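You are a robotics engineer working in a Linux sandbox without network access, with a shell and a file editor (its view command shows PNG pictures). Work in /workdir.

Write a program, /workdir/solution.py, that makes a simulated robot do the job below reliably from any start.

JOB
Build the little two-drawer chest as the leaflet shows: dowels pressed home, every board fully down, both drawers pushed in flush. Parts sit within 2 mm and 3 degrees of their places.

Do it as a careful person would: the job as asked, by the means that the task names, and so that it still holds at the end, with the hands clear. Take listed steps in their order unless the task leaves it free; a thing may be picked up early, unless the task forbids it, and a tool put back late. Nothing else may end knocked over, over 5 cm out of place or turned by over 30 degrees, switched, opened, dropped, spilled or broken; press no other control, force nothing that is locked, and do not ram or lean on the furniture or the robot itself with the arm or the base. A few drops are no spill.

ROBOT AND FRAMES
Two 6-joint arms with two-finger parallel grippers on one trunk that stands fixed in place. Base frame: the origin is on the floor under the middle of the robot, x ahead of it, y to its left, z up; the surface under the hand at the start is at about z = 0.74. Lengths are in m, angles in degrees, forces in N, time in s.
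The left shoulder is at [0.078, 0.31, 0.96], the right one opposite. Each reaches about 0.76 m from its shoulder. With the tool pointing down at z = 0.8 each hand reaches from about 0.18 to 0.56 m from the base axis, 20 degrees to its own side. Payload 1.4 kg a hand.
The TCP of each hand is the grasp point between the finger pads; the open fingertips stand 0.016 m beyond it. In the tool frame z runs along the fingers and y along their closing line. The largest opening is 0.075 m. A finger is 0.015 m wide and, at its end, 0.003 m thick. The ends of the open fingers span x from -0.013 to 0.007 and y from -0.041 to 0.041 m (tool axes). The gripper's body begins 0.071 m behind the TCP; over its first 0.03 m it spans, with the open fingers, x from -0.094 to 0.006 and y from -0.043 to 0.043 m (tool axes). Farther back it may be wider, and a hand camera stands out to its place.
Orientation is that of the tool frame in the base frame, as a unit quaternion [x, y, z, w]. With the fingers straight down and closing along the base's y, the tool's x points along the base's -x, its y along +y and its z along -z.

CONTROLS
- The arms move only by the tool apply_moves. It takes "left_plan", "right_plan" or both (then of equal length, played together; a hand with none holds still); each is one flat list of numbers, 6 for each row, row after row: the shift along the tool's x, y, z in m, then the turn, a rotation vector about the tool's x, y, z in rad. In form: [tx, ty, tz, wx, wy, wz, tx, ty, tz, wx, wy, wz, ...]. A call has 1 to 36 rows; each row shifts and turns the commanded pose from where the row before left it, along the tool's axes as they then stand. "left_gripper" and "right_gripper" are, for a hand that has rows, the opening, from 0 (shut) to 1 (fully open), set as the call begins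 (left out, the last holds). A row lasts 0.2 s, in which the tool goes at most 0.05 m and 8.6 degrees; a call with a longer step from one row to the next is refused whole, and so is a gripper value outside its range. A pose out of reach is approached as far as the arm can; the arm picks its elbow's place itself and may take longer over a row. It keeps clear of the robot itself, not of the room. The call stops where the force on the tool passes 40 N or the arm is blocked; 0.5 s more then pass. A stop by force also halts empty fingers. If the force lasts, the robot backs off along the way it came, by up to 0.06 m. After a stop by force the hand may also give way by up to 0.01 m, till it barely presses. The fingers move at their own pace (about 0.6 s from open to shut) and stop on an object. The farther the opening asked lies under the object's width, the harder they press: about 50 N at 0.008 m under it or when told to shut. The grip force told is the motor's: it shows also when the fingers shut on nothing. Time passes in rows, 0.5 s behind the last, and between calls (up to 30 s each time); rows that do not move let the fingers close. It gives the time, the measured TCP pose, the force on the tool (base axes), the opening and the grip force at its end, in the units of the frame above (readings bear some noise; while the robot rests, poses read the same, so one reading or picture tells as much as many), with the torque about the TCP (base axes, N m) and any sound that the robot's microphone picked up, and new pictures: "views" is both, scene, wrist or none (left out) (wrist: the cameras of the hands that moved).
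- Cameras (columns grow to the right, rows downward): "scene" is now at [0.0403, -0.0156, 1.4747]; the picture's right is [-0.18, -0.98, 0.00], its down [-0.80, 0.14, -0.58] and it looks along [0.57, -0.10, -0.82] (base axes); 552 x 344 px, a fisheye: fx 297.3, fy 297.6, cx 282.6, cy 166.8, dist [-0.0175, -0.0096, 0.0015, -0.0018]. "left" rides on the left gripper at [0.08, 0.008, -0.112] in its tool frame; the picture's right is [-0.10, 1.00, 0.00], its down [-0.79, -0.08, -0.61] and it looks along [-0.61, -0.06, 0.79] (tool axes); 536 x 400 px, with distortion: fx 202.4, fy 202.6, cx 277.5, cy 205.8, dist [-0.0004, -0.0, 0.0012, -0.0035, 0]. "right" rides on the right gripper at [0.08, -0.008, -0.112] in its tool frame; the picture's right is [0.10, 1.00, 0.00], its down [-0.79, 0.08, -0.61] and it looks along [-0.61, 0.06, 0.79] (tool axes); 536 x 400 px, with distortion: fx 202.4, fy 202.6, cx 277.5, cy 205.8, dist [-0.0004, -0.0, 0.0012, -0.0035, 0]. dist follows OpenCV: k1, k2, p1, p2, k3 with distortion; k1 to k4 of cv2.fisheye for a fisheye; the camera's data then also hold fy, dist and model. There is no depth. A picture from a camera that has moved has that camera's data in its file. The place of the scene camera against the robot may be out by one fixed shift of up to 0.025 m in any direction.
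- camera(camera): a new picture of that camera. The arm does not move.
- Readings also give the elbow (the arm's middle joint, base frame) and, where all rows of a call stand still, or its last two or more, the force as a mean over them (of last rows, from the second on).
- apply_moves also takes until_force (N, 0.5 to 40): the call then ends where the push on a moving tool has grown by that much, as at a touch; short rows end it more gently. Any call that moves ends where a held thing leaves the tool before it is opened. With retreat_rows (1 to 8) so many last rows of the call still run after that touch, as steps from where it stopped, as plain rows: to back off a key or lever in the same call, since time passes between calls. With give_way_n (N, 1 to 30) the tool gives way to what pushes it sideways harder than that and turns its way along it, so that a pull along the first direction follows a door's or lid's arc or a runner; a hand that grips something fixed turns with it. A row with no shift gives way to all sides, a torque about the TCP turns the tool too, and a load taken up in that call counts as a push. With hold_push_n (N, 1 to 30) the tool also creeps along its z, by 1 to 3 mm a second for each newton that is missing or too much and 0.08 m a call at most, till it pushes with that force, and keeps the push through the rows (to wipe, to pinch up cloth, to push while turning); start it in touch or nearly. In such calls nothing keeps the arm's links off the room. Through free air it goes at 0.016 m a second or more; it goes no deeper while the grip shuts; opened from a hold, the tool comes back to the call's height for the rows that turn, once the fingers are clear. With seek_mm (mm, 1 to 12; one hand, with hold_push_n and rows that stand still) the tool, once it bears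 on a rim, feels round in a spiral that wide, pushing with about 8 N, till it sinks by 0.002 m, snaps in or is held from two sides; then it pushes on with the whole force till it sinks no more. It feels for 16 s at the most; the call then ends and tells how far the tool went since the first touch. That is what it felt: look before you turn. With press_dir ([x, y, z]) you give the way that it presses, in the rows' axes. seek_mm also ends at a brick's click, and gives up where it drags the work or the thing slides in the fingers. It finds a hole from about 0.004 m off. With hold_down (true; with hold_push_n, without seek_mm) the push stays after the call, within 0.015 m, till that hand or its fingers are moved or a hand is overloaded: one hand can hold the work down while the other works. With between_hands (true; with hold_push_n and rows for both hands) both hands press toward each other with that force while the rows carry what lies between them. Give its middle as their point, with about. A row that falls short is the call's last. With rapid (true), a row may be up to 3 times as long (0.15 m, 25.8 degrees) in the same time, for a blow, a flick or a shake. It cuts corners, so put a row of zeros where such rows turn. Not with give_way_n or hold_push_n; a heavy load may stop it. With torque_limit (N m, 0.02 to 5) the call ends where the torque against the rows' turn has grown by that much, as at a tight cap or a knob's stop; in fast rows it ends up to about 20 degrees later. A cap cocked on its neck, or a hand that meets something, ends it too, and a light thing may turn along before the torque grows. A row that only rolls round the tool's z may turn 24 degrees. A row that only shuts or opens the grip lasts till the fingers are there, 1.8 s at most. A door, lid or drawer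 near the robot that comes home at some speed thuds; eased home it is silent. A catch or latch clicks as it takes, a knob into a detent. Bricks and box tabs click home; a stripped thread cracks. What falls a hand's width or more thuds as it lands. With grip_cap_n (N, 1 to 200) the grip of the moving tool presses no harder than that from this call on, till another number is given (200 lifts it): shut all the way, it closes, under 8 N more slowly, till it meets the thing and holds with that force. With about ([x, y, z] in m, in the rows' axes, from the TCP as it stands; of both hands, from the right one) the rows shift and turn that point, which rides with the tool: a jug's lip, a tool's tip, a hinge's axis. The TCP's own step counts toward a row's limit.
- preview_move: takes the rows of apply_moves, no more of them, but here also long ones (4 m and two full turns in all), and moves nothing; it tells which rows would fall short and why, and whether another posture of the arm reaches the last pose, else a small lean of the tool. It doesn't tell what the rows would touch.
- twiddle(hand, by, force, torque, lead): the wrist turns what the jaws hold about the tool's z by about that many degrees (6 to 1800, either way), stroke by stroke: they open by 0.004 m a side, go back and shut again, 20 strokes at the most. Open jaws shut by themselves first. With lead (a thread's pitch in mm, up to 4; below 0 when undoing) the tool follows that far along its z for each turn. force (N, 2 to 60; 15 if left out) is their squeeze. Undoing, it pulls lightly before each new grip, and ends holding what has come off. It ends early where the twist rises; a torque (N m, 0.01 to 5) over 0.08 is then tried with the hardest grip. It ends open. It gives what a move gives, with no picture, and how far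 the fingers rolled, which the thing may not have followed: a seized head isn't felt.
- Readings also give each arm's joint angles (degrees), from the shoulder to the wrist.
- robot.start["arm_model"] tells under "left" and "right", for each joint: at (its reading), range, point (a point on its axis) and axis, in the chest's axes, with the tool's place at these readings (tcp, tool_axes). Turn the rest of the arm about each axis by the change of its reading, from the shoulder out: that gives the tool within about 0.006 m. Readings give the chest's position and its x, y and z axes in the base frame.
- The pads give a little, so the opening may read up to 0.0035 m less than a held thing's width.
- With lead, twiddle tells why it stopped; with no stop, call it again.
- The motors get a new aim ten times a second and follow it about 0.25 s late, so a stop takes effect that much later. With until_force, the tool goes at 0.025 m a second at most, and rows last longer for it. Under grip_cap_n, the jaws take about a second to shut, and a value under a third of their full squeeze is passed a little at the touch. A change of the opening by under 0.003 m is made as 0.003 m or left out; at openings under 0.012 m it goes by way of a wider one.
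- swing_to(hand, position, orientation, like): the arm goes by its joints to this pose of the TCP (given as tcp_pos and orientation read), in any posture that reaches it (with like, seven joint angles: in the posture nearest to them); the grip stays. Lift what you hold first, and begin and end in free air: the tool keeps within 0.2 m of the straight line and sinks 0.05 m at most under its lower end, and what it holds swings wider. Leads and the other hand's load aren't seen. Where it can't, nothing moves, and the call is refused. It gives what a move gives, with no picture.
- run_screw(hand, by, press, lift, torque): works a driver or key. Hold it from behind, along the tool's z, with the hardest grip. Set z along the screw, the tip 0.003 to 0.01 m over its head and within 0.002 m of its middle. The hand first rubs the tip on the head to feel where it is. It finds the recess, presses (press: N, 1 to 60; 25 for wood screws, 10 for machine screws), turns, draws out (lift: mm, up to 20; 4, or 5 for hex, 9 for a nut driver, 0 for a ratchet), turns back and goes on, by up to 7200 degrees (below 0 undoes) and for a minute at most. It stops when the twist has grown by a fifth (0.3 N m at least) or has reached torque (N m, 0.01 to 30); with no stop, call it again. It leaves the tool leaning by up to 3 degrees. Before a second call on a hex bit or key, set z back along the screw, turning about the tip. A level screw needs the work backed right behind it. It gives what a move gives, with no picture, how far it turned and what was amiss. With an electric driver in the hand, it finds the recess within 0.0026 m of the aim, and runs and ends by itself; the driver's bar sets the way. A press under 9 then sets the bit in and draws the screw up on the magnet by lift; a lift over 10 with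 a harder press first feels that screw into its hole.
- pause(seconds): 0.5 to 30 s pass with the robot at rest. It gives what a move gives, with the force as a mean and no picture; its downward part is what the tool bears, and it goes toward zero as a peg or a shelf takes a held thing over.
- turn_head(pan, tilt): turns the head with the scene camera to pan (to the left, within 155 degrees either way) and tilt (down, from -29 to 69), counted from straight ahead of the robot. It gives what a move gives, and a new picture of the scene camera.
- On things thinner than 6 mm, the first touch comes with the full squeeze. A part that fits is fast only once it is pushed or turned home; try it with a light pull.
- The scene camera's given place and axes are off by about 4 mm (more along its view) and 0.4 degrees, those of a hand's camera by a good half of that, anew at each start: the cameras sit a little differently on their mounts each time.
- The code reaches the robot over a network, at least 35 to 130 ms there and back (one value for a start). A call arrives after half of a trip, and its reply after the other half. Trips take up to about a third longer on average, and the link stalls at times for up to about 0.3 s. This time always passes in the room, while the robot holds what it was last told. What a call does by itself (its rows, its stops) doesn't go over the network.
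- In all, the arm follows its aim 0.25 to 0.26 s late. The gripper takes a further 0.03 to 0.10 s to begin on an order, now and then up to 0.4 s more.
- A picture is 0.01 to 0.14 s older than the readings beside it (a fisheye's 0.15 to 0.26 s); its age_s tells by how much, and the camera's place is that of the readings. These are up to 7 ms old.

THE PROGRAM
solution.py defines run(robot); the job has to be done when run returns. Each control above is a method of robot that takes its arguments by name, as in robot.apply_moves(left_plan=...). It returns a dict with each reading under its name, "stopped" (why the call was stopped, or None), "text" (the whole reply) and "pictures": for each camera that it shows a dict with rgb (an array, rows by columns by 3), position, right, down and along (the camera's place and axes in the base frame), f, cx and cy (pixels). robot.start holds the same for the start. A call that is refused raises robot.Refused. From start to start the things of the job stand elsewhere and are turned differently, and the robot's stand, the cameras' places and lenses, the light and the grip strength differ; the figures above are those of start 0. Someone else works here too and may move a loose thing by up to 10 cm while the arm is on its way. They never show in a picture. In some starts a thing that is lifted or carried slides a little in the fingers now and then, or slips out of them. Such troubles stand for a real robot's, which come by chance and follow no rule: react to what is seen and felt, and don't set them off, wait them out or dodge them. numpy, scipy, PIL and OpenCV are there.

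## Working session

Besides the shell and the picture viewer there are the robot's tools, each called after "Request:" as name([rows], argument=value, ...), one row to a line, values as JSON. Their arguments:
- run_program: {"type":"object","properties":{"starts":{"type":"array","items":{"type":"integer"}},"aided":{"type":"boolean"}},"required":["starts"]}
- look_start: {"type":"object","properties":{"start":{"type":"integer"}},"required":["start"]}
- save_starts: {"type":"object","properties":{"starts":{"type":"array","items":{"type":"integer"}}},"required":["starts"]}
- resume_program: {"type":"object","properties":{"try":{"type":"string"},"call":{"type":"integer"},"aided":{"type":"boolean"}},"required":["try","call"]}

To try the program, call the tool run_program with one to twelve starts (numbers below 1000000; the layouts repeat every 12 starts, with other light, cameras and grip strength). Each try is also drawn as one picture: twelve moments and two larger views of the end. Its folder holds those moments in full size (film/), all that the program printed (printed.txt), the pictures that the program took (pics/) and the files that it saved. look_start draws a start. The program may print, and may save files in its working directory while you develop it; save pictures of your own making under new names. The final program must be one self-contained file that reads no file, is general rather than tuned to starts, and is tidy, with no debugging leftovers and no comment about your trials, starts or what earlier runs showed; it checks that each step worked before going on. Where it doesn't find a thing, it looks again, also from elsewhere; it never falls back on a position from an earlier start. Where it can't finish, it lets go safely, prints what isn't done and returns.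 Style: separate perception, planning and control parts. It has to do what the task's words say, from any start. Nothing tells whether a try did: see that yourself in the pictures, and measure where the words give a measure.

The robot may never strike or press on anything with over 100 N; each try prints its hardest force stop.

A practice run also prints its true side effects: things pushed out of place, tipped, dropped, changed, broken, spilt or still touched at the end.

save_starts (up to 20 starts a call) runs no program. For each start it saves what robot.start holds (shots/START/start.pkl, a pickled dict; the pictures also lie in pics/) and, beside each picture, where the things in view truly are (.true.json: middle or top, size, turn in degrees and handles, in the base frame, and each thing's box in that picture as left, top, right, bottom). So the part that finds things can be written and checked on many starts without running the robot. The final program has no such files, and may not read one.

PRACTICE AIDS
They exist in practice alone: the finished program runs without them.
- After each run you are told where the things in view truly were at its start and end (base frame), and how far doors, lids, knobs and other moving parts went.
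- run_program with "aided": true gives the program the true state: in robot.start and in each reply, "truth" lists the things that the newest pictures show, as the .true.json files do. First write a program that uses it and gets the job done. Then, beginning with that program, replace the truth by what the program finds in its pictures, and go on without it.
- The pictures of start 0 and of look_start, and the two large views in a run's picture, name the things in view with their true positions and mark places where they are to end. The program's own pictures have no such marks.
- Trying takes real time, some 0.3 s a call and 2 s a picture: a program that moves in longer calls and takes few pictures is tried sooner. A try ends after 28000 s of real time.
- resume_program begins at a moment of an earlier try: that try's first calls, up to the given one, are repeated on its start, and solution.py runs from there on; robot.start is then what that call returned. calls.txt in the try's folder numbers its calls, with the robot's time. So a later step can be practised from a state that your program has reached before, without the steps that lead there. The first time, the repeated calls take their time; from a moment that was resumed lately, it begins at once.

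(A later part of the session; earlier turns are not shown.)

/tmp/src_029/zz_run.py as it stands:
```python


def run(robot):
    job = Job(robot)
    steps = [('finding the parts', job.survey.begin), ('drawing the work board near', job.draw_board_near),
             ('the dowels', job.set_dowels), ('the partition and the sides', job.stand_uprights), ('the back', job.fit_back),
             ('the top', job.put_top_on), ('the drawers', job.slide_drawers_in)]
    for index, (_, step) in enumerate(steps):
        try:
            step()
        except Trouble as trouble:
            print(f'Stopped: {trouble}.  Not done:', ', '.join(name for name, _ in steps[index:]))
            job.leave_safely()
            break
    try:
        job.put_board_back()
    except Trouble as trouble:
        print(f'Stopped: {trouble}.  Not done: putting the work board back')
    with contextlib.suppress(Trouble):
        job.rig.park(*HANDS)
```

```bash
cd /workdir; cat src/h_planner.py
```

```text
# ======================================================================================
# Planning: room to move, routes, grasps, meetings of the hands, and views
# ======================================================================================

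class Space:
    """Tells how far a hand, with what it carries, stays from some obstacles."""

    BOXES = make_hand('', 0, None).boxes
    HAND = np.vstack([surface(lo, hi, min(0.005 + 0.2 * (TIP - hi[2]), 0.017)) for lo, hi, _ in BOXES])
    OPENS = np.vstack([np.tile([0, np.sign(lo[1] + hi[1]) / 2, 0], (len(surface(lo, hi, min(0.005 + 0.2 * (TIP - hi[2]), 0.017))), 1))
                       for lo, hi, _ in BOXES])

    def __init__(self, obstacles, load=None):
        self.solids = Solids(obstacles)
        self.points, self.opens = self.HAND, self.OPENS
        self.margin = 0.03 * (TIP - self.HAND[:, 2])
        if load:
            carried = apply(load.grip, load.shell())
            self.points, self.opens = np.vstack([self.points, carried]), np.vstack([self.opens, 0 * carried])
            self.margin = np.r_[self.margin, np.zeros(len(carried))]

    def cloud(self, tools, opening):
        return apply(tools, self.points + np.asarray(opening)[..., None, None] * self.opens)

    def clearance(self, tools, opening, far=0.035):
        return (self.solids.distance(self.cloud(tools, opening), far) - self.margin).min(axis=-1)

    def leeway(self, tools, opening):
        """How far off sideways a hand may be when it comes down to these poses."""
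        lower = np.zeros(self.margin.shape + (3,))
        lower[:, 2] = self.margin
        return np.min([(self.solids.distance(self.cloud(raised(tools, up), opening) - lower, 0.01, 8) - self.margin / 2).min(axis=-1)
                       for up in (0, 0.025)], axis=0)


def safety(leeway):
    """A score for the room to be off: 0 if ample, less if tight, falling fast once there is none."""
    return np.interp(leeway / MM, [-100, -2, 0, 1, 2, 3, 4], [-300, -16, -8, -4.5, -2, -0.6, 0])


def comfort(q):
    """A score for joint angles: 0 well inside their limits, less near them or at full stretch, minus infinity beyond."""
    room, stretch = joint_room(q), np.maximum(55 - q[..., 2] / DEG, 0)
    return np.where(room > 0, 3 * np.sqrt(np.clip(room / (12 * DEG), 0, 1)) - 3 - 0.03 * stretch, -np.inf)


class Choice:
    """A chosen way to hold something, or a stroke with its end; the tool's pose is in the frame of the grips it came from."""

    def __init__(self, score=-np.inf, hand=None, tool=None, opening=0.0, width=0.0, end=None):
        self.score, self.hand, self.tool, self.opening, self.width, self.end = score, hand, tool, opening, width, end

    def __bool__(self):
        return bool(self.score > -14)


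def best_of(choices):
    return max(choices, key=lambda choice: choice.score, default=Choice())


def other(hand):
    return HANDS[1 - HANDS.index(hand)]


def drawer_places(spacing, turns):
    """Poses at which a drawer rests safely on the board."""
    return [pose((x, y, 0), rot_z(turn)) @ pose((-0.055, 0, 0)) for turn in turns
            for x in np.arange(-0.15, 0.151, spacing) for y in np.arange(-0.324, 0.325, spacing)]


class Planner:
    def __init__(self, world, cal, arms, lenses):
        self.world, self.cal, self.arms, self.lenses = world, cal, arms, lenses
        self.random = np.random.default_rng(0)

    def tool(self, hand):
        return self.cal.tool(hand, self.arms[hand].q, self.arms[hand].sense)

    def hand(self, hand):
        return make_hand(hand, self.arms[hand].width, self.tool(hand))

    def things(self, ignore=()):
        """All that stands on the table."""
        return [part for part in [self.world.room, *self.world.parts()] if not part.hand and part not in ignore]

    def space(self, hand):
        """The room that a hand has now, with its load, among the things and the other hand."""
        beside = [part for part in (self.hand(other(hand)), self.world.load(other(hand))) if part]
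        return Space(self.things() + beside, self.world.load(hand))

    def near(self, hand, tool):
        """Whether the other hand is near a pose of this one, or near its way there."""
        way = np.linspace(self.tool(hand)[:3, 3], tool[:3, 3], 6)
        return np.linalg.norm((way - self.tool(other(hand))[:3, 3])[:, :2], axis=1).min() < 0.3

    def apart(self, hand, joints, beside=None):
        """The least room between the arms while one goes through some joint angles, and the other stays or goes through its own."""
        others = [skeleton(q, other(hand)) for q in ([self.arms[other(hand)].q] if beside is None else beside)]
        return min(elbow_room(one, another) for one in (skeleton(q, hand) for q in joints) for another in others)

    def withdrawal(self, hand):
        """A pose a few centimetres off to which a hand gets clear of everything by the freest way."""
        tool = self.tool(hand)
        ways = unit([UP + back * -tool[:3, 2] + aside * tool[:3, 0] + 1e-3 for back in (0, 1, 4) for aside in (0, -1, 1, -3, 3)])
        tools = np.array([[shifted(tool, length * way) for way in ways] for length in (0.006, 0.018, 0.035)])
        clear = self.space(hand).clearance(tools, self.arms[hand].width, 0.02).sum(axis=0)
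        return tools[-1, np.argmax(clear + 0.01 * ways[:, 2] + np.minimum(joint_room(self.cal.joints(hand, tools[-1])), 0))]

    def ease(self, hand, tools, rise=0.03):
        """The comfort of the joints at some tool poses and above them."""
        return np.minimum(comfort(self.cal.joints(hand, tools)), comfort(self.cal.joints(hand, raised(tools, rise))) + 1)

    def above(self, hand, tool, height):
        """The pose straight over another, as near to a height as the joints allow."""
        tools = np.array([raised(tool, up) for up in np.linspace(height, 0.03, 10)])
        room = joint_room(self.cal.joints(hand, tools))
        return tools[np.argmax(room >= min(DEG, room.max()))]

    def lifted(self, hand, q, height):
        """Joint angles that put the tool higher, drawn in and tilted as far as that takes."""
        tool = self.cal.tool(hand, q)
        outward = self.cal.board()[:3, :3].T @ [np.cos(q[0]), np.sin(q[0]), 0]
        options = [pose(tool[:3, 3] + height * ([0, 0, 1] - inward * outward),
                        rot_about(tilt * DEG * np.cross(outward, [0, 0, 1])) @ tool[:3, :3])
                   for tilt in (0, 8, 16, 26, 38) for inward in (0, 0.4, 1)]
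        joints = self.cal.joints(hand, np.array(options))
        return joints[np.argmax(joint_room(joints) > min(0, joint_room(q)))]

    def route(self, hand, goal, opening):
        """Joint angles along a free way to the goal, and the clearance at each."""
        start, space = self.arms[hand].q, self.space(hand)
        ends = space.clearance(self.cal.tool(hand, np.array([start, goal])), opening).min() - 0.001
        apart = min(self.apart(hand, [start, goal]) - 0.002, 0)
        ups = [[[self.lifted(hand, q, h) for h in (0.025, 0.05, 0.09, 0.13)[:n]] for n in range(5)] for q in (start, goal)]
        ways = [[start, *a, *b[::-1], goal] for a in ups[0] for b in ups[1]]
        for _ in range(30):
            a, b = (up[self.random.integers(1, 5)] for up in ups)
            via = (a[-1] + b[-1]) / 2 + self.random.normal([0, -10, -5, 0, 0, 0], [12, 12, 15, 20, 15, 20]) * DEG
            ways.append([start, *a, np.clip(via, JOINT_LOW, JOINT_HIGH), *b[::-1], goal])
        levers = np.array([0.4, 0.4, 0.35, 0.25, 0.18, 0.12])
        lengths = [np.linalg.norm(np.diff(way, axis=0) * levers, axis=1) for way in ways]
        best, lowest = None, np.inf
        for i in np.argsort([length.sum() for length in lengths]):
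            if lengths[i].sum() < lowest and np.all(np.isfinite(ways[i])):
                path = np.vstack([start] + [np.linspace(a, b, int(length / 0.015) + 2)[1:]
                                            for a, b, length in zip(ways[i], ways[i][1:], lengths[i])])
                clear = space.clearance(self.cal.tool(hand, path), opening)
                cost = lengths[i].sum() * (1 + 25 * np.mean(np.square(np.maximum(1 - clear / 0.025, 0))))
                cost += 1000 * max(min(ends, 0.004) - clear.min(), 0) + 60 * max(min(ends, 0.015) - clear.min(), 0)
                if clear.min() > min(ends, 0.001) and cost < lowest and self.apart(hand, path[::2]) > apart:
                    best, lowest = (path, clear), cost
        if best is None:
            raise Trouble(f'the {hand} hand finds no free way')
        return best

    def choose(self, hand, grips, places, ignore=()):
        """The best of the grips for a part that is to be taken or left at each of some places."""
        tools = np.array(places)[:, None] @ grips.tools
        scores = grips.merits + self.ease(hand, tools).sum(axis=0)
        space, best = Space(self.things(ignore)), Choice()
        order = np.argsort(-scores)
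        for batch in np.array_split(order, len(order) // 12 + 1):
            if len(batch) and scores[batch[0]] > max(best.score, -14):
                rated = scores[batch] + safety(space.leeway(tools[:, batch], grips.opening).min(axis=0))
                best = best_of([best, Choice(rated.max(), hand, grips.tools[batch[rated.argmax()]], grips.opening, grips.width)])
        return best

    def either(self, grips, places, ignore=()):
        return best_of([self.choose(hand, grips, places, ignore) for hand in HANDS])

    def vacant(self, part, places):
        """Those of some places where a part would stand free."""
        around, shell = Solids(self.things([part])), part.shell()
        return (place for place in places if around.distance(apply(raised(place, 0.003), shell), 0.01, 4).min() > 0.008)

    def asides(self, part, point):
        """Places, the nearest first, where a drawer or the loose top is out of the way of a point, and grips for taking it there."""
        if part is self.world.top:
            grips, places = TOP_GRIPS, [pose((x, y, 0.025)) for x in (-0.13, -0.115, -0.1, -0.085) for y in np.arange(-0.05, 0.051, 0.01)]
        else:
            grips, places = DRAWER_GRIPS, drawer_places(0.012, heading(part.pose) + np.array([0, -20, 20, -45, 45]) * DEG)
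        steps = np.array([step_between(part.pose, place) for place in places]) * [1, 1, 0, 0, 0, 0.06]
        gaps = Solids([part]).distance(apply(part.pose @ inverse(np.array(places)), point), 0.07)
        tried, lengths = [part.pose], np.linalg.norm(steps, axis=1)
        for place in self.vacant(part, [places[i] for i in np.argsort(lengths - 3 * gaps) if lengths[i] < 0.2]):
            if len(tried) <= 12 and min(np.linalg.norm((place - known)[:2, 3]) for known in tried) > 0.019:
                tried.append(place)
                choice = self.either(grips, [part.pose, place], [part])
                if choice.score > -5:
                    yield place, choice

    def landing_level(self, part):
        """The level on which a part comes to rest if it falls from where it is."""
        around, upright = Solids(self.things([part])), pose([*part.pose[:2, 3], 0], rot_z(heading(part.pose)))
        levels = np.arange(part.pose[2, 3], TABLE * MM, -MM)
        gaps = around.distance(apply(upright, part.shell()) + levels[:, None, None] * UP, 0.01).min(axis=1)
        return levels[np.argmax(gaps < 0)] if np.any(gaps < 0) else TABLE * MM

    def handle(self, hand, moved):
        """The best hold on the work board for a hand that is to go along with it."""
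        room, choices = Space([self.world.room]), []
        for grips in map(copy.copy, HANDLES[hand]):
            ends = moved @ grips.tools
            grips.merits = grips.merits / 3 + self.ease(hand, ends) + safety(room.clearance(raised(ends, 0.03), grips.opening) - 0.02)
            choices.append(self.choose(hand, grips, [np.eye(4)]))
        return best_of(choices)

    def relay(self, giver, part, grips, goals):
        """Two grips, back to back, for a long wall: one to take it up, and one for the other hand to take it through its goals."""
        along, pairs = grips.tools[:, 0, 3], [(Choice(), Choice())]
        outward = grips.tools[:, 0, 0] * along > 0
        for least in (0.04, 0.06, 0.08, 0.095):
            first = self.choose(giver, grips.only(outward & (along < -least)), [part.pose], [part])
            if first:
                apart = Space([make_hand(giver, grips.opening, first.tool)]).clearance(grips.tools, grips.opening) > 0.015
                pairs.append((first, self.choose(other(giver), grips.only(outward & (along > 0) & apart), goals, [part])))
        return max(pairs, key=lambda pair: pair[0].score / 3 + pair[1].score)

    def rendezvous(self, part, choice):
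        """Where a held part is best offered to the other hand, upright."""
        draws = self.random.uniform([-0.15, -0.25, 0.04, -np.pi], [0.15, 0.25, 0.16, np.pi], (4000, 4))
        places = np.array([pose(draw[:3], rot_z(draw[3])) for draw in draws])
        giving, taking = places @ inverse(part.grip), places @ choice.tool
        rooms = [joint_room(self.cal.joints(hand, tools))
                 for hand, tools in ((part.hand, giving), (choice.hand, taking), (choice.hand, raised(taking, 0.05)))]
        giver, taker = Space(self.things(), part), Space(self.things())
        for i in np.argsort(-np.min(rooms, axis=0))[:300]:
            if min(room[i] for room in rooms) > 0 and min(giver.clearance(giving[i], 0.01), taker.clearance(taking[i], 0.02)) > 0.02:
                return places[i]
        raise Trouble(f'the hands find no place to pass the {part.name}')

    def transfer(self, part, last_grips, goals, grips, stages):
        """The grip that takes a part through its goals or, if none does well, to a stage where it is taken anew."""
        direct = self.either(last_grips, [part.pose, *goals], [part])
        if direct.score > -2.5 or not stages:
            return direct, None

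        def rough(ways, places):
            return max((ways.merits + self.ease(hand, np.array(places)[:, None] @ ways.tools).sum(axis=0)).max() for hand in HANDS)

        best = direct.score, direct, None
        for stage in sorted(self.vacant(part, stages), key=lambda stage: -rough(grips, [part.pose, stage]) - rough(last_grips, [stage, *goals]))[:6]:
            first = self.either(grips, [part.pose, stage], [part])
            score = first.score / 3 + self.either(last_grips, [stage, *goals], [part]).score - 1.5
            best = max(best, (score, first, stage), key=lambda option: option[0])
        return best[1:]

    def search(self, hand, make, low, high, ignore):
        """The best of a family of grips or strokes, by a random search that narrows round the good ones."""
        space = Space(self.things(ignore))
        settings, kept = self.random.uniform(low, high, (500, len(low))), []
        for width in (0.1, 0.06, 0.04, 0.02, 0):
            tools, openings, tolerances, merits = (np.array(column) for column in zip(*map(make, settings)))
            scores = merits + self.ease(hand, tools).min(axis=1)
            hopeful = np.argsort(-scores - safety(tolerances))[:70 if kept else 160]
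            hopeful = hopeful[np.isfinite(scores[hopeful])]
            if len(hopeful):
                leeways = np.minimum(space.leeway(tools[hopeful], openings[hopeful, None]).min(axis=1), tolerances[hopeful])
                kept += zip(scores[hopeful] + safety(leeways), settings[hopeful], tools[hopeful], openings[hopeful])
            kept = sorted(kept, key=lambda entry: -entry[0])[:round(4 + 80 * width)]
            if not kept:
                return Choice()
            parents = np.array([entry[1] for entry in kept])[self.random.integers(len(kept), size=100)]
            reach = width * np.minimum(np.subtract(high, low), 2)
            settings = np.clip(parents + self.random.normal(size=parents.shape) * reach, low, high)
        score, _, tools, opening = kept[0]
        return Choice(score, hand, tools[0], opening, end=tools[-1])

    def squeeze(self, hand, dowel, ignore=()):
        """The best way for a hand to take a lying dowel at all."""
        return self.search(hand, lambda settings: squeeze_grip(dowel, settings), [-3.5, -28 * DEG, -10 * DEG, -0.008, -0.003, 0.004],
                           [3.5, 50 * DEG, 10 * DEG, 0.008, 0.003, 0.011], [dowel, *ignore])

    def nudge(self, hand, dowel):
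        """The best stroke to rake a lying dowel nearer, if it is far off, or else to push it clear of other things."""
        middle, beside = dowel.pose[:3, 3], Solids(self.things([dowel])[1:])
        outward = {arm: (middle - apply(inverse(self.cal.board()), SHOULDER[arm]))[:2] for arm in HANDS}

        def rake(settings):
            swing, tilt, side = settings
            tools = rake_stroke(dowel, np.arctan2(*outward[hand][::-1]) + swing, tilt, np.copysign(1, side))
            return tools, 0.0, 0.004, -abs(swing) / (15 * DEG) - abs(tilt / DEG - 54) / 6

        def push(settings):
            azimuth, tilt, side, aside = settings
            tools = nudge_stroke(dowel, azimuth, tilt, np.sign(side) * 75 * DEG + side * 25 * DEG, aside)
            # Room that is gained only after more such strokes counts for less.
            strokes = np.arange(0, 7.1, 0.5)
            rooms = beside.distance(middle + 0.004 * UP + np.outer(NUDGE * strokes, unit((tools[1] - tools[0])[:3, 3])), 0.03, 20)
            gains = (rooms - rooms[0]) / NUDGE
            open_ = np.minimum.accumulate(gains) > -0.08
            gain = np.max(gains * np.interp(strokes, [0, 1, 1.5, 7], [0, 1, 0.5, 0.25]), where=open_, initial=0) if open_[2] else -1
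            merit = np.interp(gain, [-1, 0.1, 0.3, 1], [-30, -12, -6, 0]) - 8 * abs(tools[0, 2, 0]) - abs(aside) / 0.003
            return tools, 0.0, 0.004, merit

        if min(map(np.linalg.norm, outward.values())) > 0.64:
            return self.search(hand, rake, [-25 * DEG, 40 * DEG, -1], [25 * DEG, 59 * DEG, 1], [dowel])
        return self.search(hand, push, [-3.5, 0, -1, -0.0025], [3.5, 54 * DEG, 1, 0.0025], [dowel])

    def laying(self, dowel, picker):
        """The tool pose for letting go of a held dowel on the loose top, and its place there, where a hand can take it by one end."""
        spots = apply(self.world.top.pose, [(x, y, 0.015) for x in (-0.03, -0.01, 0.01) for y in np.arange(-0.09, 0.1, 0.03)])
        ends = np.vstack([apply(dowel.grip, dowel.rounds[0][0]), TIP_CORNERS])
        turns = [tool_axes(azimuth * DEG, tilt * DEG) for azimuth in range(0, 360, 15) for tilt in range(-24, 57, 8)]
        tools = np.array([pose(spot - np.r_[R[:2] @ dowel.grip[:3, 3], (ends @ R[2]).min()], R)
                          for R in turns for spot in spots if spot[0] > RAILS[0] * MM])
        held = tools @ dowel.grip
        scores = self.ease(dowel.hand, tools) - 8 * np.abs(held[:, 2, 2]) + tools[:, 2, 2] ** 2 - 1
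        space, best = Space(self.things()), (-14, None, None)
        for i in np.argsort(-scores)[:400]:
            if scores[i] > best[0]:
                place = pose([*held[i, :2, 3], spots[0, 2] + 0.004], rot_z(np.arctan2(held[i, 1, 2], held[i, 0, 2])) @ rot_y(np.pi / 2))
                picks = free_end_grips(place).tools
                # The dowel may come to rest a little off its place.
                score = scores[i] + np.max(self.ease(picker, picks) + safety(space.leeway(picks, 0.018) - 0.005))
                score += safety(space.leeway(raised(tools[i], 0.005), self.arms[dowel.hand].width + 0.01) - 0.003)
                best = max(best, (score, tools[i], place), key=lambda option: option[0])
        if best[1] is None:
            raise Trouble('there is no room to lay the dowel down')
        return best[1:]

    def meeting(self, dowel, leans, overlap):
        """Poses of giver and taker for passing a held dowel, and the taker's lean; the overlap shrinks if it must."""
        giver, taker = dowel.hand, other(dowel.hand)
        hands, space = Space([make_hand(giver, 0.016, np.eye(4))]), Space(self.things())
        for overlap in np.arange(overlap, 0.008, -0.001):
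            offsets = np.vstack([spun(dowel.grip @ FLIP) @ inverse(axial_grip(lean, overlap)) for lean in leans])
            gaps = (hands.solids.distance(hands.cloud(offsets, 0.018)) - 5 * hands.margin).min(axis=1)
            if np.sum(gaps > 0.0015) >= 4:
                break
        side = 1 if giver == 'left' else -1
        low, high = np.array([[0.32, -0.15, 0.86, -110, -10, -110], [0.5, 0.15, 1.06, 10, 100, 110]])
        draws = self.random.uniform(low, high, (3000, 6))
        for width in (0.08, 0.03, 0):
            tools = inverse(self.cal.board()) @ np.array([
                pose(d[:3], tool_axes(side * d[3] * DEG, d[4] * DEG, d[5] * DEG)) for d in draws])[:, None]
            takers = tools @ offsets
            scores = np.where(gaps > 0, 400 * np.minimum(gaps, 0.003), -np.inf) - 8 * tools[..., 2, 3]
            scores += comfort(self.cal.joints(taker, shifted(takers, 0.05 * (tools @ dowel.grip)[..., :3, 2])))
            for hand, T in ((giver, tools), (taker, takers)):
                q, camera = self.cal.joints(hand, T), T @ inverse(self.cal.fingers[hand])
                scores += comfort(q) - np.nan_to_num(np.abs(q[..., 4]) + 0.3 * np.abs(q[..., 5]))
                scores += np.minimum(-camera[..., 2, 2], 0.4)
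                scores += 60 * np.minimum(np.minimum(camera[..., 2, 3], apply(T, -TOOL)[..., 2] - 0.03) - 0.13, 0)
            parents = draws[np.argsort(-scores.max(axis=1))[:30]]
            draws = np.clip(np.repeat(parents, 25, axis=0) + self.random.normal(size=(750, 6)) * width * (high - low), low, high)
        for flat in np.argsort(-scores, axis=None)[:2000:5]:
            i, j = np.unravel_index(flat, scores.shape)
            if np.isfinite(scores[i, j]) and space.clearance(np.array([tools[i, 0], takers[i, j]]), 0.02, 0.06).min() > 0.025:
                return tools[i, 0], takers[i, j], leans[j * len(leans) // len(offsets)]
        return None

    def viewpoints(self, hand, points, weights, obstacles):
        """Free tool poses whose camera frames some weighted points, and the points' worth from there; the best come first."""
        count, base = 700, self.cal.board()
        aims = points[self.random.choice(len(points), count, p=weights / weights.sum())]
        draws = self.random.uniform([-70, -10, -100, 0.12], [70, 55, 100, 0.27], (count, 4))
        seat = inverse(self.cal.fingers[hand])
        tools = []
        for aim, (swing, tilt, roll, distance) in zip(aims, draws):
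            outward = aim - apply(inverse(base), SHOULDER[hand])
            R = tool_axes(np.arctan2(outward[1], outward[0]) + swing * DEG, tilt * DEG, roll * DEG)
            ray = unit([*self.random.uniform([-0.8, -0.6], [0.8, 0.6]), 1])
            tools.append(pose(aim - R @ apply(seat, distance * ray), R))
        tools = np.array(tools)
        joints = self.cal.joints(hand, tools)
        tools, joints = (values[joint_room(joints) > 3 * DEG] for values in (tools, joints))
        local = apply(inverse(tools @ seat), points)
        framed = np.all(np.abs(local[..., :2]) < [1.15, 0.85] * local[..., 2:], axis=-1)
        worth = framed * weights * np.minimum(1, 0.18 / np.maximum(np.linalg.norm(local, axis=-1), 0.01)) ** 2
        worth *= np.exp(-0.15 * np.linalg.norm(joints - self.arms[hand].q, axis=1))[:, None]
        space = Space(obstacles, self.world.load(hand))
        for i in np.argsort(-worth.sum(axis=1)):
            if space.clearance(tools[i], self.arms[hand].width) > 0.02:
                yield tools[i], worth[i]

    def view(self, hand, points, weights, floor):
        """The tool pose over a floor whose camera shows most of some weighted points, and how much that is."""
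        best = None, 0
        options = (option for option in self.viewpoints(hand, points, weights, self.things()) if option[0][2, 3] > floor)
        for tool, worth in itertools.islice(options, 40):
            if worth.sum() <= best[1]:
                break
            eye = (tool @ inverse(self.cal.fingers[hand]))[:3, 3]
            solids = Solids(self.things()[1:] + [make_hand(hand, self.arms[hand].width, tool)])
            gain = worth[solids.cast(eye, points - eye)[0] > 0.98].sum()
            if gain > best[1]:
                best = tool, gain
        return best

    def vantage(self, hand, part, way=()):
        """The tool pose whose camera best tells how a part stands to the chest, and the doubt that is left.

        It keeps clear of the hand that holds the part, on their way through some places.
        """
        tools = [place @ inverse(part.grip) for place in (part.pose, *way)] if part.hand else []
        tools += [raised(tool, 0.045) for tool in tools[-1:]]
        busy = [make_hand(part.hand, 0.03, tool) for tool in tools]
        joints = [q for q in (self.cal.joints(part.hand, tool) for tool in tools) if np.all(np.isfinite(q))]
        own, chest = (apply(thing.pose, thing.shell(0.04)) for thing in (part, self.world.chest))
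        points = np.vstack([own, chest[np.argsort(Solids([part]).distance(chest, 0.2))[:len(own)]]])
        lens, best = copy.copy(self.lenses[hand]), (None, np.inf)
        options = self.viewpoints(hand, points, np.ones(len(points)), self.things() + busy + list(map(part.at, (part.pose, *way))))
        options = (tool for tool, _ in options if not joints or self.apart(hand, [self.cal.joints(hand, tool)], joints) > 0.03)
        for tool in itertools.islice(options, 50):
            lens.pose = tool @ inverse(self.cal.fingers[hand])
            blockers = self.things([part, self.world.chest]) + busy[:1] + [make_hand(hand, self.arms[hand].width, tool)]
            best = min(best, (tool, foresee(lens, part, self.world.chest, blockers)), key=lambda option: option[1])
        return best
```

```bash
cd /workdir; cat src/k_board.py src/z_job.py src/zz_run.py
```

```text
# ======================================================================================
# The job: handling parts, and bringing the work within reach
# ======================================================================================

IN_HAND = spread(1.2, 0.3, 1.2, 0.5, 2, 0.4)


class Bench:
    """Takes hold of parts and moves them about."""

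    def __init__(self, survey):
        self.survey, self.rig, self.world, self.cal, self.plan = survey, survey.rig, survey.world, survey.cal, survey.plan

    def line_up(self, hand, aim, gap, point=TIP_MIDDLE, way=UP, within=0.0008, turn=DEG, tries=4):
        """Brings a hand, under the cameras' eyes, to a gap short of the pose that the aim gives by the latest pictures."""
        for _ in range(3):
            self.rig.settle(hand, shifted(aim(), gap * way), point, within, tries, way, turn)
            self.rig.look(hand)
            if self.world.chest.lost:
                raise Trouble('the chest is not where it was')
            if self.rig.is_at(hand, shifted(aim(), gap * way), point, 1.5 * within, way, 1.5 * turn):
                break

    def grip(self, hand, *widths):
        """Shuts the fingers, and checks that they have stopped on something of one of these widths."""
        width = self.rig.set_fingers(hand, 0)
        if not any(max(wanted - 0.004, 0.001) < width < wanted + 0.0025 for wanted in widths):
            raise Trouble(f'the {hand} fingers have missed their hold')
        return width

    def check_hold(self, part, doubt=IN_HAND):
        """Measures how a part sits in the fingers, even if it has swung round between them."""
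        part.doubt(doubt, self.rig.tool(part.hand))
        pictures, seen = self.rig.look(part.hand)
        if self.rig.arms[part.hand].width < 0.001:
            raise Trouble(f'the {part.name} has slipped from the fingers')
        if part.lost:
            tool = self.rig.tool(part.hand)
            swung = [tool @ pose(R=rot_y(angle * DEG)) @ part.grip for angle in range(-60, 61, 8)]
            place = track_down(pictures[0], part, self.world.besides(part), swung, spread(4, 4, 4, 3, 3, 3))
            part.grip, part.lost = part.grip if place is None else inverse(tool) @ place, False
            self.rig.carry()
        return part in seen

    def take(self, part, choice, errand=None):
        """Grips a wall of a part from above and lifts the part clear."""
        hand = choice.hand
        self.rig.go(hand, raised(part.pose @ choice.tool, 0.05), choice.opening)
        part.stir(0.7)
        if part not in self.rig.look(hand)[1]:
            part.lost = True
            raise Trouble(f'the {part.name} is not where it was')
        self.line_up(hand, lambda: part.pose @ choice.tool, 0.028, within=0.0012)
        self.rig.glide(hand, part.pose @ choice.tool)
        self.rig.settle(hand, part.pose @ choice.tool, within=0.0015, tries=2)
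        self.rig.look(hand)
        self.pinch(part, choice)
        part.taken_from, part.errand, part.base = part.pose, errand, None
        self.lift(part)
        self.check_hold(part)

    def lift(self, part):
        """Raises a held part until it is out of whatever guides it."""
        for _ in range(3):
            self.rig.rise(part.hand, 0.03)
            if Solids(self.plan.things()).distance(apply(part.pose, part.shell())).min() > 0.002:
                break

    def pinch(self, part, choice):
        """Shuts the fingers on a wall, which draws it in line with them."""
        self.grip(choice.hand, choice.width)
        off = step_between(choice.tool, inverse(part.pose) @ self.rig.tool(choice.hand))
        part.hand, part.grip = choice.hand, inverse(choice.tool @ step_pose(off * [1, 0, 1, 0, 1, 0]))

    def pass_on(self, part, choice):
        """Has the other hand take a held wall from above."""
        giver, taker = part.hand, choice.hand
        self.bring(part, self.plan.rendezvous(part, choice))
        self.rig.travel(taker, raised(part.pose @ choice.tool, 0.05), choice.opening + 0.006)
        for gap in (0.028, 0.028, 0):
            self.rig.look(*HANDS)
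            self.rig.settle(taker, raised(part.pose @ choice.tool, gap), within=0.0015, tries=3)
        self.pinch(part, choice)
        self.rig.set_fingers(giver, choice.opening + 0.006)
        self.rig.rise(giver, 0.04)
        self.rig.park(giver)
        self.check_hold(part)

    def hover(self, part, base, place, point=(0, 0, 0), way=UP, within=0.0008, turn=0.4 * DEG, tries=7):
        """Lines up a point of a held part with a place in the frame of a base."""
        self.line_up(part.hand, lambda: base.pose @ place @ inverse(part.grip), 0, apply(part.grip, point), way, within, turn, tries)

    def bring(self, part, place):
        self.rig.go(part.hand, place @ inverse(part.grip))
        self.check_hold(part)

    def set_down(self, part, place):
        hand = part.hand
        self.bring(part, raised(place, 0.025))
        self.hover(part, self.world.board, raised(place, 0.006), within=0.002, turn=DEG, tries=4)
        self.rig.glide(hand, raised(place, -0.0015) @ inverse(part.grip), 0.003)
        self.rig.release(hand, self.rig.arms[hand].width + 0.012)
        part.rest(place[2, 3])
        self.rig.rise(hand, 0.04)
        self.rig.look(hand)

    def deliver(self, part):
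        """Sets a part down at the end of its errand; should that fail, its errand is to go back."""
        place, part.errand = part.errand, part.taken_from
        self.set_down(part, place)

    def fetch(self, part, last_grips, goals, grips=None, stages=()):
        """Takes up a part so that it can go through its goals, and sets it down for a new grip where that is needed."""
        for _ in range(4):
            choice, stage = self.plan.transfer(part, last_grips, goals, grips or last_grips, stages)
            if not choice:
                break
            self.take(part, choice, stage)
            if stage is None:
                return
            self.deliver(part)
        raise Trouble(f'no hand can bring the {part.name} to its place')

    def push_down(self, point, force):
        """Presses on a point with the shut fingers."""
        choice = self.plan.either(touches(point + 0.008 * UP, -UP), [np.eye(4)])
        if not choice:
            raise Trouble('no hand can press there')
        self.rig.go(choice.hand, raised(choice.tool, 0.015), 0.0)
        self.line_up(choice.hand, lambda: choice.tool, -0.003, within=0.0015)
        self.rig.press(choice.hand, force, rows=20)
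        self.rig.relax(choice.hand)
        self.rig.rise(choice.hand, 0.035)

    def take_handle(self, hand, moved):
        for _ in range(3):
            choice = self.plan.handle(hand, moved)
            if not choice:
                raise Trouble(f'the {hand} hand finds no hold on the work board')
            over = self.plan.above(hand, choice.tool, 0.05 if hand == 'right' else 0.075)
            self.rig.go(hand, over, choice.opening)
            self.survey.update_dowels(self.rig.look(hand)[0][0])
            if Space(self.plan.things()).leeway(choice.tool, choice.opening) > 0.002:
                break
        self.rig.settle(hand, over, within=0.002)
        self.line_up(hand, lambda: choice.tool, 0.014, within=0.0012)
        self.rig.glide(hand, choice.tool)
        self.grip(hand, choice.width)
        return choice.opening

    def slide_board(self, goal):
        """Slides the work board with both hands to a pose in the base frame."""
        start = self.cal.board()
        moved = inverse(start) @ goal
        openings = {hand: self.take_handle(hand, moved) for hand in HANDS}
        first = {hand: self.rig.tool(hand) for hand in HANDS}
        way = unit(moved[:3, 3])
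        forces = {hand: 6 * way + 4 * UP for hand in HANDS}
        try:
            for _ in range(20):
                left_over = max((apply(moved, first[hand][:3, 3]) - self.rig.tool(hand)[:3, 3]) @ way for hand in HANDS)
                if left_over < 0.005:
                    break
                ends = {hand: shifted(moved @ first[hand], -max(left_over - 0.02, 0) * way) for hand in HANDS}
                self.rig.follow({hand: self.rig.course(hand, raised(end, (self.rig.tool(hand) - end)[2, 3]), forces[hand])
                                 for hand, end in ends.items()}, 0.006)
                # Pushing along the table also drives the soft arms up or down; they are kept lifting a little.
                forces = {hand: 0.7 * np.clip(self.rig.arms[hand].force[2] + 3, -15, 15) * UP for hand in HANDS}
        finally:
            self.rig.relax(*HANDS)
            before, after = (np.array([tools[hand][:3, 3] * [1, 1, 0] for hand in HANDS])
                             for tools in (first, {hand: self.rig.tool(hand) for hand in HANDS}))
            R = rot_z(np.diff([np.arctan2(*(ends[0] - ends[1])[1::-1]) for ends in (before, after)])[0])
            self.survey.shift_board(start @ pose(after.mean(axis=0) - R @ before.mean(axis=0), R), 4 * MM, 0.7 * DEG)
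            self.world.dowels = []
            for hand in HANDS:
                self.rig.set_fingers(hand, openings[hand])
            for hand in HANDS:
                self.rig.rise(hand, 0.09, 0.012)
            for hand in HANDS:
                self.rig.look(hand)


# ======================================================================================
# The job as a whole
# ======================================================================================

# Where the work board's middle is wanted, ahead of the robot; after the longest pull it still lies safely on the table.
DOWEL_DISTANCE, CARCASS_DISTANCE, LONGEST_PULL = 0.405, 0.35, 0.18


class Job:
    def __init__(self, robot):
        self.world = World()
        self.rig = Rig(robot, self.world)
        self.survey = Survey(self.rig)
        self.bench = Bench(self.survey)
        self.dowelling, self.carcass, self.drawers = Dowelling(self.bench), Carcass(self.bench), Drawers(self.bench)
        self.origin = None

    def persist(self, step, done, setbacks=6, rounds=12):
        """Repeats a step until it is done, and sets things straight after each trouble."""
        for _ in range(rounds):
            if done():
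                return
            try:
                if self.world.lost():
                    self.survey.relocate()
                for part in self.world.parts():
                    if part.hand and part.errand is not None:
                        self.bench.deliver(part)
                step()
            except MISHAPS:
                setbacks -= 1
                if setbacks < 0:
                    raise
                self.recover()
        if not done():
            raise Trouble('the step makes no headway')

    def recover(self):
        """Frees the hands, the empty ones first, and finds out what has become of their loads."""
        if self.rig.onlooker:
            with contextlib.suppress(*MISHAPS):
                self.rig.park(self.rig.onlooker)
        for hand in sorted(HANDS, key=lambda hand: bool(self.world.load(hand))):
            arm, load = self.rig.arms[hand], self.world.load(hand)
            if load and arm.width < 0.001:
                self.write_off(load)
            with contextlib.suppress(*MISHAPS):
                self.rig.relax(hand)
                if not self.world.load(hand) and arm.gripping:
                    self.rig.set_fingers(hand, arm.width + 0.01)
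                bulky = self.world.load(hand) not in (None, *self.world.dowels)
                if not bulky and self.rig.plan.space(hand).clearance(self.rig.tool(hand), arm.width) < 0.01:
                    self.rig.glide(hand, self.rig.plan.withdrawal(hand))

    def write_off(self, load):
        """Notes that a part has fallen from the fingers."""
        load.hand = load.errand = None
        if load in self.world.dowels:
            self.world.dowels.remove(load)
        else:
            load.rest(self.rig.plan.landing_level(load))
            load.lost = True

    def next_stop(self, goal, least):
        """The pose nearest to a goal to which the hands can slide the work board with holds that score enough; None if that is hardly a move."""
        here = self.rig.cal.board()
        distance = np.linalg.norm((goal - here)[:2, 3])
        for length in np.arange(distance, 0.014, -0.006):
            place = blend(here, goal, length / distance)
            if all(self.rig.plan.handle(hand, inverse(here) @ place).score > least for hand in HANDS):
                return place
        return None

    def slide_board(self, goal, least=-4):
        self.persist(lambda: self.bench.slide_board(self.next_stop(goal, least)), lambda: self.next_stop(goal, least) is None, 3, 6)

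    def draw_board_near(self, distance):
        """Pulls the work board toward the robot as far as that can be done; the work is tried wherever it ends."""
        self.origin = self.rig.cal.board() if self.origin is None else self.origin
        try:
            self.slide_board(shifted(self.origin, [-np.clip(self.origin[0, 3] - distance, 0, LONGEST_PULL), 0, 0]))
        except MISHAPS:
            self.recover()

    def set_dowels(self):
        self.draw_board_near(DOWEL_DISTANCE)
        self.persist(self.dowelling.advance, lambda: not self.dowelling.empty, 14, 90)

    def stand_uprights(self):
        self.draw_board_near(CARCASS_DISTANCE)
        for upright in self.world.uprights:
            self.persist(lambda: self.carcass.stand(upright), lambda: upright.home)

    def fit_back(self):
        self.draw_board_near(CARCASS_DISTANCE)
        self.persist(self.carcass.fit_back, lambda: self.world.back.home)

    def put_top_on(self):
        self.persist(self.carcass.cap, lambda: self.world.top.home)

    def slide_drawers_in(self):
        self.persist(self.drawers.advance, lambda: not self.drawers.empty, 8, 30)

    def put_board_back(self):
        if self.origin is not None:
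            for least in (-4, -12):
                self.slide_board(self.origin, least)
                if np.linalg.norm((self.origin - self.rig.cal.board())[:2, 3]) < 0.025:
                    return
            raise Trouble('the hands find no hold on the work board')

    def leave_safely(self):
        """Puts down whatever the hands still hold."""
        for hand in HANDS:
            with contextlib.suppress(*MISHAPS):
                load = self.world.load(hand)
                if load in self.world.dowels:
                    self.dowelling.lay_out(load)
                elif load:
                    self.bench.set_down(load, load.taken_from)


def run(robot):
    job = Job(robot)
    steps = [('finding the parts', job.survey.begin), ('the dowels', job.set_dowels), ('the partition and the sides', job.stand_uprights),
             ('the back', job.fit_back), ('the top', job.put_top_on), ('the drawers', job.slide_drawers_in)]
    for index, (_, step) in enumerate(steps):
        try:
            step()
        except MISHAPS as trouble:
            print(f'Stopped: {trouble}.  Not done:', ', '.join(name for name, _ in steps[index:]))
            job.leave_safely()
            break
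    try:
        job.put_board_back()
    except MISHAPS as trouble:
        print(f'Stopped: {trouble}.  Not done: putting the work board back')
    with contextlib.suppress(*MISHAPS):
        job.rig.park(*HANDS)
```

```bash
cd /workdir; cat src/m_carcass.py src/n_drawers.py
```

```text
# ======================================================================================
# The job: partition, sides, back and top
# ======================================================================================

# Places on the chest are given in its frame.
BACK_PLACES = [pose((0.057, 0, PLINTH_TOP * MM), rot_z(turn * DEG)) for turn in (-90, 90)]
TOP_PLACE = pose((0, 0, (PLINTH_TOP + 75) * MM))
BACK_FEET = np.array([[-0.1245, 0, 0], [0.1245, 0, 0]])
SEATED = spread(0.5, 0.5, 2, 0.6, 1, 0.25)
FAR_SIDE = {'left': -1, 'right': 1}
# Where each board can be pressed down, in its own frame.
UPRIGHT_SPOTS = [(x, 0, 0.075) for x in (-0.02, 0.008)]
BACK_SPOTS = [(x, 0, 0.073) for x in (-0.07, 0.07)]
TOP_SPOTS = [(-0.006, y, 0.015) for y in (-0.11, 0, 0.11)]


def slanted(place, hand, slide=-8.5, far=(5, 4), near=(7, 17)):
    """A pose of the back at the top of the grooves; unless told otherwise, the one from which a hand feeds it in.

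    In millimetres: how far it has slid toward the end that is far from the hand, and how far
    the foot of each end is behind its groove and above the sides.
    """
    side = FAR_SIDE[hand]
    (x, z), (twist, tip) = np.add(far, near) / 2, side * np.subtract(far, near) / 249
    return pose(place[:3, 3] + np.array([x, side * slide, 75 + z]) * MM, rot_z(-twist) @ rot_x(tip) @ place[:3, :3])


class Carcass:
    """Puts up the boards of the chest."""

    def __init__(self, bench):
        self.bench, self.survey, self.rig, self.world, self.plan = bench, bench.survey, bench.rig, bench.world, bench.plan
        self.chest = self.world.chest

    def stand(self, upright):
        """Stands the partition or a side on its two dowels."""
        place = pose(np.array([0, UPRIGHTS[upright.name][2], PLINTH_TOP]) * MM)
        if not upright.hand and not upright.base:
            stages = [self.world.top.pose @ pose((-0.01, y, 0.015), rot_z(turn * DEG))
                      for y in (-0.06, -0.03, 0, 0.03, 0.06) for turn in range(-135, 136, 15)]
            self.bench.fetch(upright, UPRIGHT_GRIPS, [self.chest.pose @ raised(place, 0.012)], stages=stages)
        if upright.hand:
            self.mount(upright, place, 0.019)
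        self.approve(upright, place, UPRIGHT_SPOTS)

    def fit_back(self):
        """Slides the back down the grooves of the sides."""
        back = self.world.back
        if not back.hand and not back.base:
            self.take_back(back)
        if back.hand:
            self.thread(back, max(BACK_PLACES, key=lambda place: self.plan.ease(
                back.hand, self.back_way(place, back.hand) @ inverse(back.grip), 0.01).sum()))
        self.approve(back, max(BACK_PLACES, key=lambda place: place[:3, 0] @ back.pose[:3, 0]), BACK_SPOTS, 0.07)

    def back_way(self, place, hand):
        return self.chest.pose @ np.array([raised(slanted(place, hand), -0.012), place])

    def take_back(self, back):
        """Takes up the back with the hand that is to fit it, or with the other one, which passes it on."""
        direct = best_of([self.plan.choose(hand, BACK_GRIPS, [back.pose, *self.back_way(place, hand)], [back])
                          for place in BACK_PLACES for hand in HANDS])
        first, last = self.plan.relay('left', back, BACK_GRIPS, self.back_way(BACK_PLACES[0], 'right'))
        if last and first.score / 3 + last.score - 0.5 > direct.score:
            self.bench.take(back, first)
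            self.bench.pass_on(back, last)
        elif direct:
            self.bench.take(back, direct)
        else:
            raise Trouble('no hand can bring the back to its place')

    def lower(self, part, place, height, step):
        """Aims a held part at a height over its place, and tells how much higher it has stayed."""
        self.rig.glide(part.hand, self.chest.pose @ raised(place, height) @ inverse(part.grip), step)
        return part.pose[2, 3] - place[2, 3] - height

    def thread(self, back, place):
        """Feeds the held back into the grooves and lowers it; if that fails, lifts it out again."""
        hand = back.hand
        self.bench.bring(back, self.chest.pose @ raised(slanted(place, hand), 0.012))
        self.survey.watch(back, [self.chest.pose @ place])
        try:
            self.feed_in(back, place)
            for height in (0.045, 0.025, 0.008):
                if self.lower(back, place, height, 0.004) > 0.006:
                    break
            self.rig.press(hand, 8, rows=20)
        except Trouble:
            self.rig.relax(hand)
            self.bench.lift(back)
            raise
        self.leave(back, place, 0.075)

    def feed_in(self, back, place):
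        """Sweeps the back's far end along its side until it slips into the groove, then the near end over the other one."""
        hand, side = back.hand, FAR_SIDE[back.hand]
        near, far = sorted(BACK_FEET, key=lambda foot: side * apply(place, foot)[1])

        def sweep(offsets, foot, force=(0, 0, 0), step=0.003):
            self.rig.glide(hand, self.chest.pose @ slanted(place, hand, *offsets) @ inverse(back.grip), step,
                           force=self.chest.pose[:3, :3] @ force, point=apply(back.grip, foot))
            return side * apply(inverse(self.chest.pose), back.pose[:3, 3])[1]

        self.bench.hover(back, self.chest, slanted(place, hand), far, within=0.001)
        sweep((-8.5, (5, -9), (7, 4)), far)
        sweep((-3, (5, -9), (7, 4)), far, (0, side * 0.7, 0))
        if not any(sweep((slide, (-2, -9), (7, 4)), far, (-1, 0, 0), 0.001) > -0.0022 for slide in (-2, -2, -2)):
            raise Trouble('the back has not found the first groove')
        self.rig.relax(hand)
        sweep((0.5, (0, -10), (5, 4)), near)
        sweep((1, (0, -14), (5, -1.5)), near, (0, side * 0.7, 0))
        for behind in (-3, -3, 3):
            sweep((0.5, (0, -15), (behind, -2)), near, (0.4 * behind, 0, 0), 0.001)
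            sweep((0, (0, -16), (0, -5)), near)
            if apply(back.pose, near)[2] < place[2, 3] + 0.0715:
                break
        self.rig.relax(hand)
        self.lower(back, place, 0.06, 0.003)
        self.chest.stir(1)
        self.bench.check_hold(back)
        if apply(back.pose, BACK_FEET)[:, 2].max() > place[2, 3] + 0.07:
            raise Trouble('the back has not found its grooves')

    def cap(self):
        """Puts the top on the six pins."""
        top = self.world.top
        if not top.hand and not top.base:
            self.bench.fetch(top, TOP_GRIPS, [self.chest.pose @ raised(TOP_PLACE, height) for height in (0.012, 0)])
        if top.hand:
            self.mount(top, TOP_PLACE, 0.0097)
        self.approve(top, TOP_PLACE, TOP_SPOTS)

    def mount(self, part, place, pegs):
        """Lowers a held board onto pegs that stand out so far, and presses it down."""
        hand = part.hand
        self.bench.bring(part, self.chest.pose @ raised(place, pegs + 0.02))
        self.survey.watch(part, [self.chest.pose @ place])
        for _ in range(3):
            self.bench.hover(part, self.chest, raised(place, pegs + 0.0025))
            if self.lower(part, place, pegs - 0.008, 0.002) < 0.0035:
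                self.rig.press(hand, 12, rows=20)
                return self.leave(part, place, pegs)
            self.rig.relax(hand)
            self.rig.rise(hand, 0.008)
            self.chest.stir(0.7)
            self.bench.check_hold(part)
        raise Trouble(f'the {part.name} has not found its pegs')

    def leave(self, part, place, guided):
        """Lets go of a board that is guided over so long a way to its place, and looks at it."""
        hand = part.hand
        self.rig.relax(hand)
        self.rig.release(hand, self.rig.arms[hand].width + 0.012)
        part.base, part.pose = self.chest, self.chest.pose @ raised(place, np.clip(part.pose[2, 3] - place[2, 3], 0, guided))
        part.doubt(SEATED)
        self.rig.rise(hand, 0.04)
        self.rig.look(hand)

    def misfit(self, part, place):
        """Measures how far a mounted board is from being fully down; infinite if it is beside its place."""
        if not any(self.survey.inspect(part) for _ in range(3)):
            part.base, part.lost = None, True
            raise Trouble(f'the {part.name} does not show on the chest')
        corners = part.shell(1.0)
        off = apply(inverse(self.chest.pose) @ part.pose, corners) - apply(place, corners)
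        return off[:, 2].max() if np.abs(off[:, :2]).max() < 0.004 else np.inf

    def approve(self, part, place, spots, guided=0.007):
        """Counts a mounted board as part of the chest once it is fully down, and presses on it where it is high.

        If that does not help, it is to be taken up again.
        """
        for attempt in range(6):
            misfit = self.misfit(part, place)
            if misfit < 0.0016:
                return self.chest.join(part, place)
            if attempt in (1, 2, 3) and misfit < guided:
                self.bench.push_down(max(apply(part.pose, spots), key=lambda spot: spot[2]), 25)
                part.pose = self.chest.pose @ place
                part.doubt(SEATED)
        part.base = None
        raise Trouble(f'the {part.name} is not fully down')


# ======================================================================================
# The job: the drawers
# ======================================================================================

CHEST_FRONT, BAY_Y, BAY_HALF = -0.0675, 0.06375, 0.0557
DRAWER_REAR = (0.1165, 0, 0.03)
DRAWER_EDGES = np.array([[0, side * BAY_HALF, 0.045] for side in (-1, 1)])
IN_BAY = spread(3, 0.8, 0.2, 0.1, 0.1, 0.7)


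def flush(bay):
    return pose((CHEST_FRONT, bay, PLINTH_TOP * MM))


class Drawers:
    """Slides the drawers into the chest and pushes them flush."""

    def __init__(self, bench):
        self.bench, self.survey, self.rig, self.world, self.plan = bench, bench.survey, bench.rig, bench.world, bench.plan
        self.chest, self.empty, self.bay, self.pushes = self.world.chest, [-BAY_Y, BAY_Y], None, 0

    def way_in(self, bay):
        """A drawer's places, in the chest's frame, on its way over the rail in front and into a bay.

        It goes in askew, with one corner first, and steps aside until that meets the wall; then the other corner is clear.
        Each row has, in millimetres and degrees: the rear's depth and sidestep, the skew, the front's height and the dip.
        """
        rail, side = (RAILS[1] * MM - self.chest.pose[0, 3] - CHEST_FRONT + DRAWER_REAR[0]) / MM, np.sign(bay)
        way = [(-11, -3, 5, 29, 2.5), (-0.5, -3, 5, 29, 2.5), (-0.5, 4.5, 5, 29, 2.5), (12, 2, 4.5, 29, 2.5), (30, 0, 0.5, 29, 2.5),
               (rail + 11, 0, 0, 28, 2.5), (rail + 19, 0, 0, 18.5, 0.5), (85, 0, 0, 17.5, 0)]
        return np.array([pose((CHEST_FRONT + depth * MM, bay + side * aside * MM, z * MM), rot_z(-side * skew * DEG))
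                         @ pose((-DRAWER_REAR[0], 0, 0), rot_y(dip * DEG)) for depth, aside, skew, z, dip in way])

    def advance(self):
        """Does the next thing toward one more drawer in its bay."""
        drawers = [drawer for drawer in self.world.drawers if not drawer.home]
        drawer = next((drawer for drawer in drawers if drawer.hand or drawer.base), None)
        if drawer is None:
            self.take_next(drawers)
        elif drawer.hand:
            self.slide_in(drawer)
        else:
            self.close(drawer)

    def take_next(self, drawers):
        if not drawers:
            self.survey.relocate()
            raise Trouble('a drawer is missing')
        goals = {bay: self.chest.pose @ self.way_in(bay)[[0, -1]] for bay in self.empty}

        def worth(pair):
            drawer, bay = pair
            direct = self.plan.either(FRONT_GRIPS, [drawer.pose, *goals[bay]], [drawer]).score
            return max(direct, self.plan.either(DRAWER_GRIPS, [drawer.pose], [drawer]).score / 3 - 5)

        drawer, self.bay = max(itertools.product(drawers, self.empty), key=worth)
        self.bench.fetch(drawer, FRONT_GRIPS, goals[self.bay], DRAWER_GRIPS, drawer_places(0.03, np.arange(-90, 91, 30) * DEG))

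    def depth(self, drawer):
        return (inverse(self.chest.pose) @ drawer.pose)[0, 3]

    def lead(self, drawer, place):
        """Moves a held drawer toward a place, and tells how far it stays behind."""
        self.rig.glide(drawer.hand, self.chest.pose @ place @ inverse(drawer.grip), 0.004, point=apply(drawer.grip, DRAWER_REAR))
        return place[0, 3] - self.depth(drawer)

    def back_out(self, drawer, way):
        """Takes a held drawer back along its way in, if it is on that way."""
        if np.linalg.norm((inverse(self.chest.pose) @ drawer.pose - flush(self.bay))[1:3, 3]) < 0.025:
            for place in [*way[::-1], shifted(way[0], (-0.015, 0, 0))]:
                if place[0, 3] < self.depth(drawer) - 0.002:
                    self.lead(drawer, place)
            self.chest.stir(1.5)

    def slide_in(self, drawer):
        hand, chest, way = drawer.hand, self.chest, self.way_in(self.bay)
        self.back_out(drawer, way)
        self.bench.bring(drawer, chest.pose @ shifted(way[0], (-0.008, 0, 0.02)))
        self.survey.watch(drawer, chest.pose @ way[[0, -1]])
        self.bench.hover(drawer, chest, way[0], DRAWER_REAR, chest.pose[:3, 0], 0.001, 0.6 * DEG)
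        self.rig.park(other(hand))
        for place in way[1:]:
            if not any(self.lead(drawer, place) < lag for lag in (0.003, 0.005)):
                raise Trouble('the drawer has caught on its way in')
        self.rig.relax(hand)
        self.rig.release(hand, self.rig.arms[hand].width + 0.008)
        drawer.base, drawer.pose = chest, chest.pose @ pose((self.depth(drawer), self.bay, PLINTH_TOP * MM))
        drawer.doubt(IN_BAY)
        self.rig.rise(hand, 0.045)
        self.rig.look(hand)

    def close(self, drawer):
        """Measures how far a drawer stands out of its bay, and pushes it unless it is flush."""
        if not any(self.survey.inspect(drawer) for _ in range(3)):
            drawer.base, drawer.lost = None, True
            raise Trouble('the drawer does not show in its bay')
        proud = CHEST_FRONT - apply(inverse(self.chest.pose) @ drawer.pose, DRAWER_EDGES)[:, 0]
        if proud.mean() > (0.0009 if self.pushes < 2 else 0.0014):
            self.pushes += 1
            self.push(drawer, proud)
        elif proud.mean() < -0.0012:
            self.pull(drawer)
        else:
            self.pushes = 0
            self.empty.remove(self.bay)
            self.chest.join(drawer, flush(self.bay))

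    def push(self, drawer, proud):
        """Pushes on the drawer's edge that stands out most, until the fingers meet the board beside it."""
        chest, out = self.chest, proud.max()
        places = [chest.pose @ pose((-gap, 0, 0)) for gap in (0.008, out + 0.01)]
        choices = [self.plan.either(front_touches(point), places, [drawer]) for point in apply(flush(self.bay), DRAWER_EDGES)]
        choice = choices[np.argmax([choice.score for choice in choices] + 2000 * proud)]
        if not choice:
            raise Trouble('no hand can push the drawer')
        hand, ahead = choice.hand, chest.pose[:3, 0]
        self.rig.go(hand, chest.pose @ shifted(choice.tool, (-out - 0.015, 0, 0.01)), 0.0)
        self.bench.line_up(hand, lambda: chest.pose @ choice.tool, out + 0.008, way=-ahead, within=0.0012)
        tool = chest.pose @ choice.tool
        if out > 0.008:
            self.rig.glide(hand, shifted(tool, -0.005 * ahead), 0.004)
            self.rig.settle(hand, shifted(tool, -0.004 * ahead), within=0.0012, tries=2, way=ahead)
        self.rig.glide(hand, tool, 0.002, force=3 * ahead)
        self.rig.relax(hand)
        self.rig.glide(hand, shifted(tool, (-0.025, 0, 0.02)))
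        drawer.pose = chest.pose @ flush(self.bay)
        drawer.doubt(IN_BAY)
        chest.stir(1)

    def pull(self, drawer):
        """Draws a drawer that has gone in too far out again by its knob."""
        choice = self.plan.either(KNOB_GRIPS, [drawer.pose, shifted(drawer.pose, (-0.012, 0, 0))], [drawer])
        if not choice:
            raise Trouble('no hand can pull the drawer')
        hand, back = choice.hand, -0.012 * self.chest.pose[:3, 0]
        self.rig.go(hand, raised(drawer.pose @ choice.tool, 0.035), choice.opening)
        self.bench.line_up(hand, lambda: drawer.pose @ choice.tool, 0.02, within=0.0012)
        self.rig.glide(hand, drawer.pose @ choice.tool)
        self.bench.grip(hand, choice.width)
        self.rig.glide(hand, shifted(drawer.pose @ choice.tool, back), 0.003)
        self.rig.relax(hand)
        self.rig.release(hand, choice.opening)
        drawer.pose = shifted(drawer.pose, back)
        drawer.doubt(IN_BAY)
        self.rig.rise(hand, 0.035)
```

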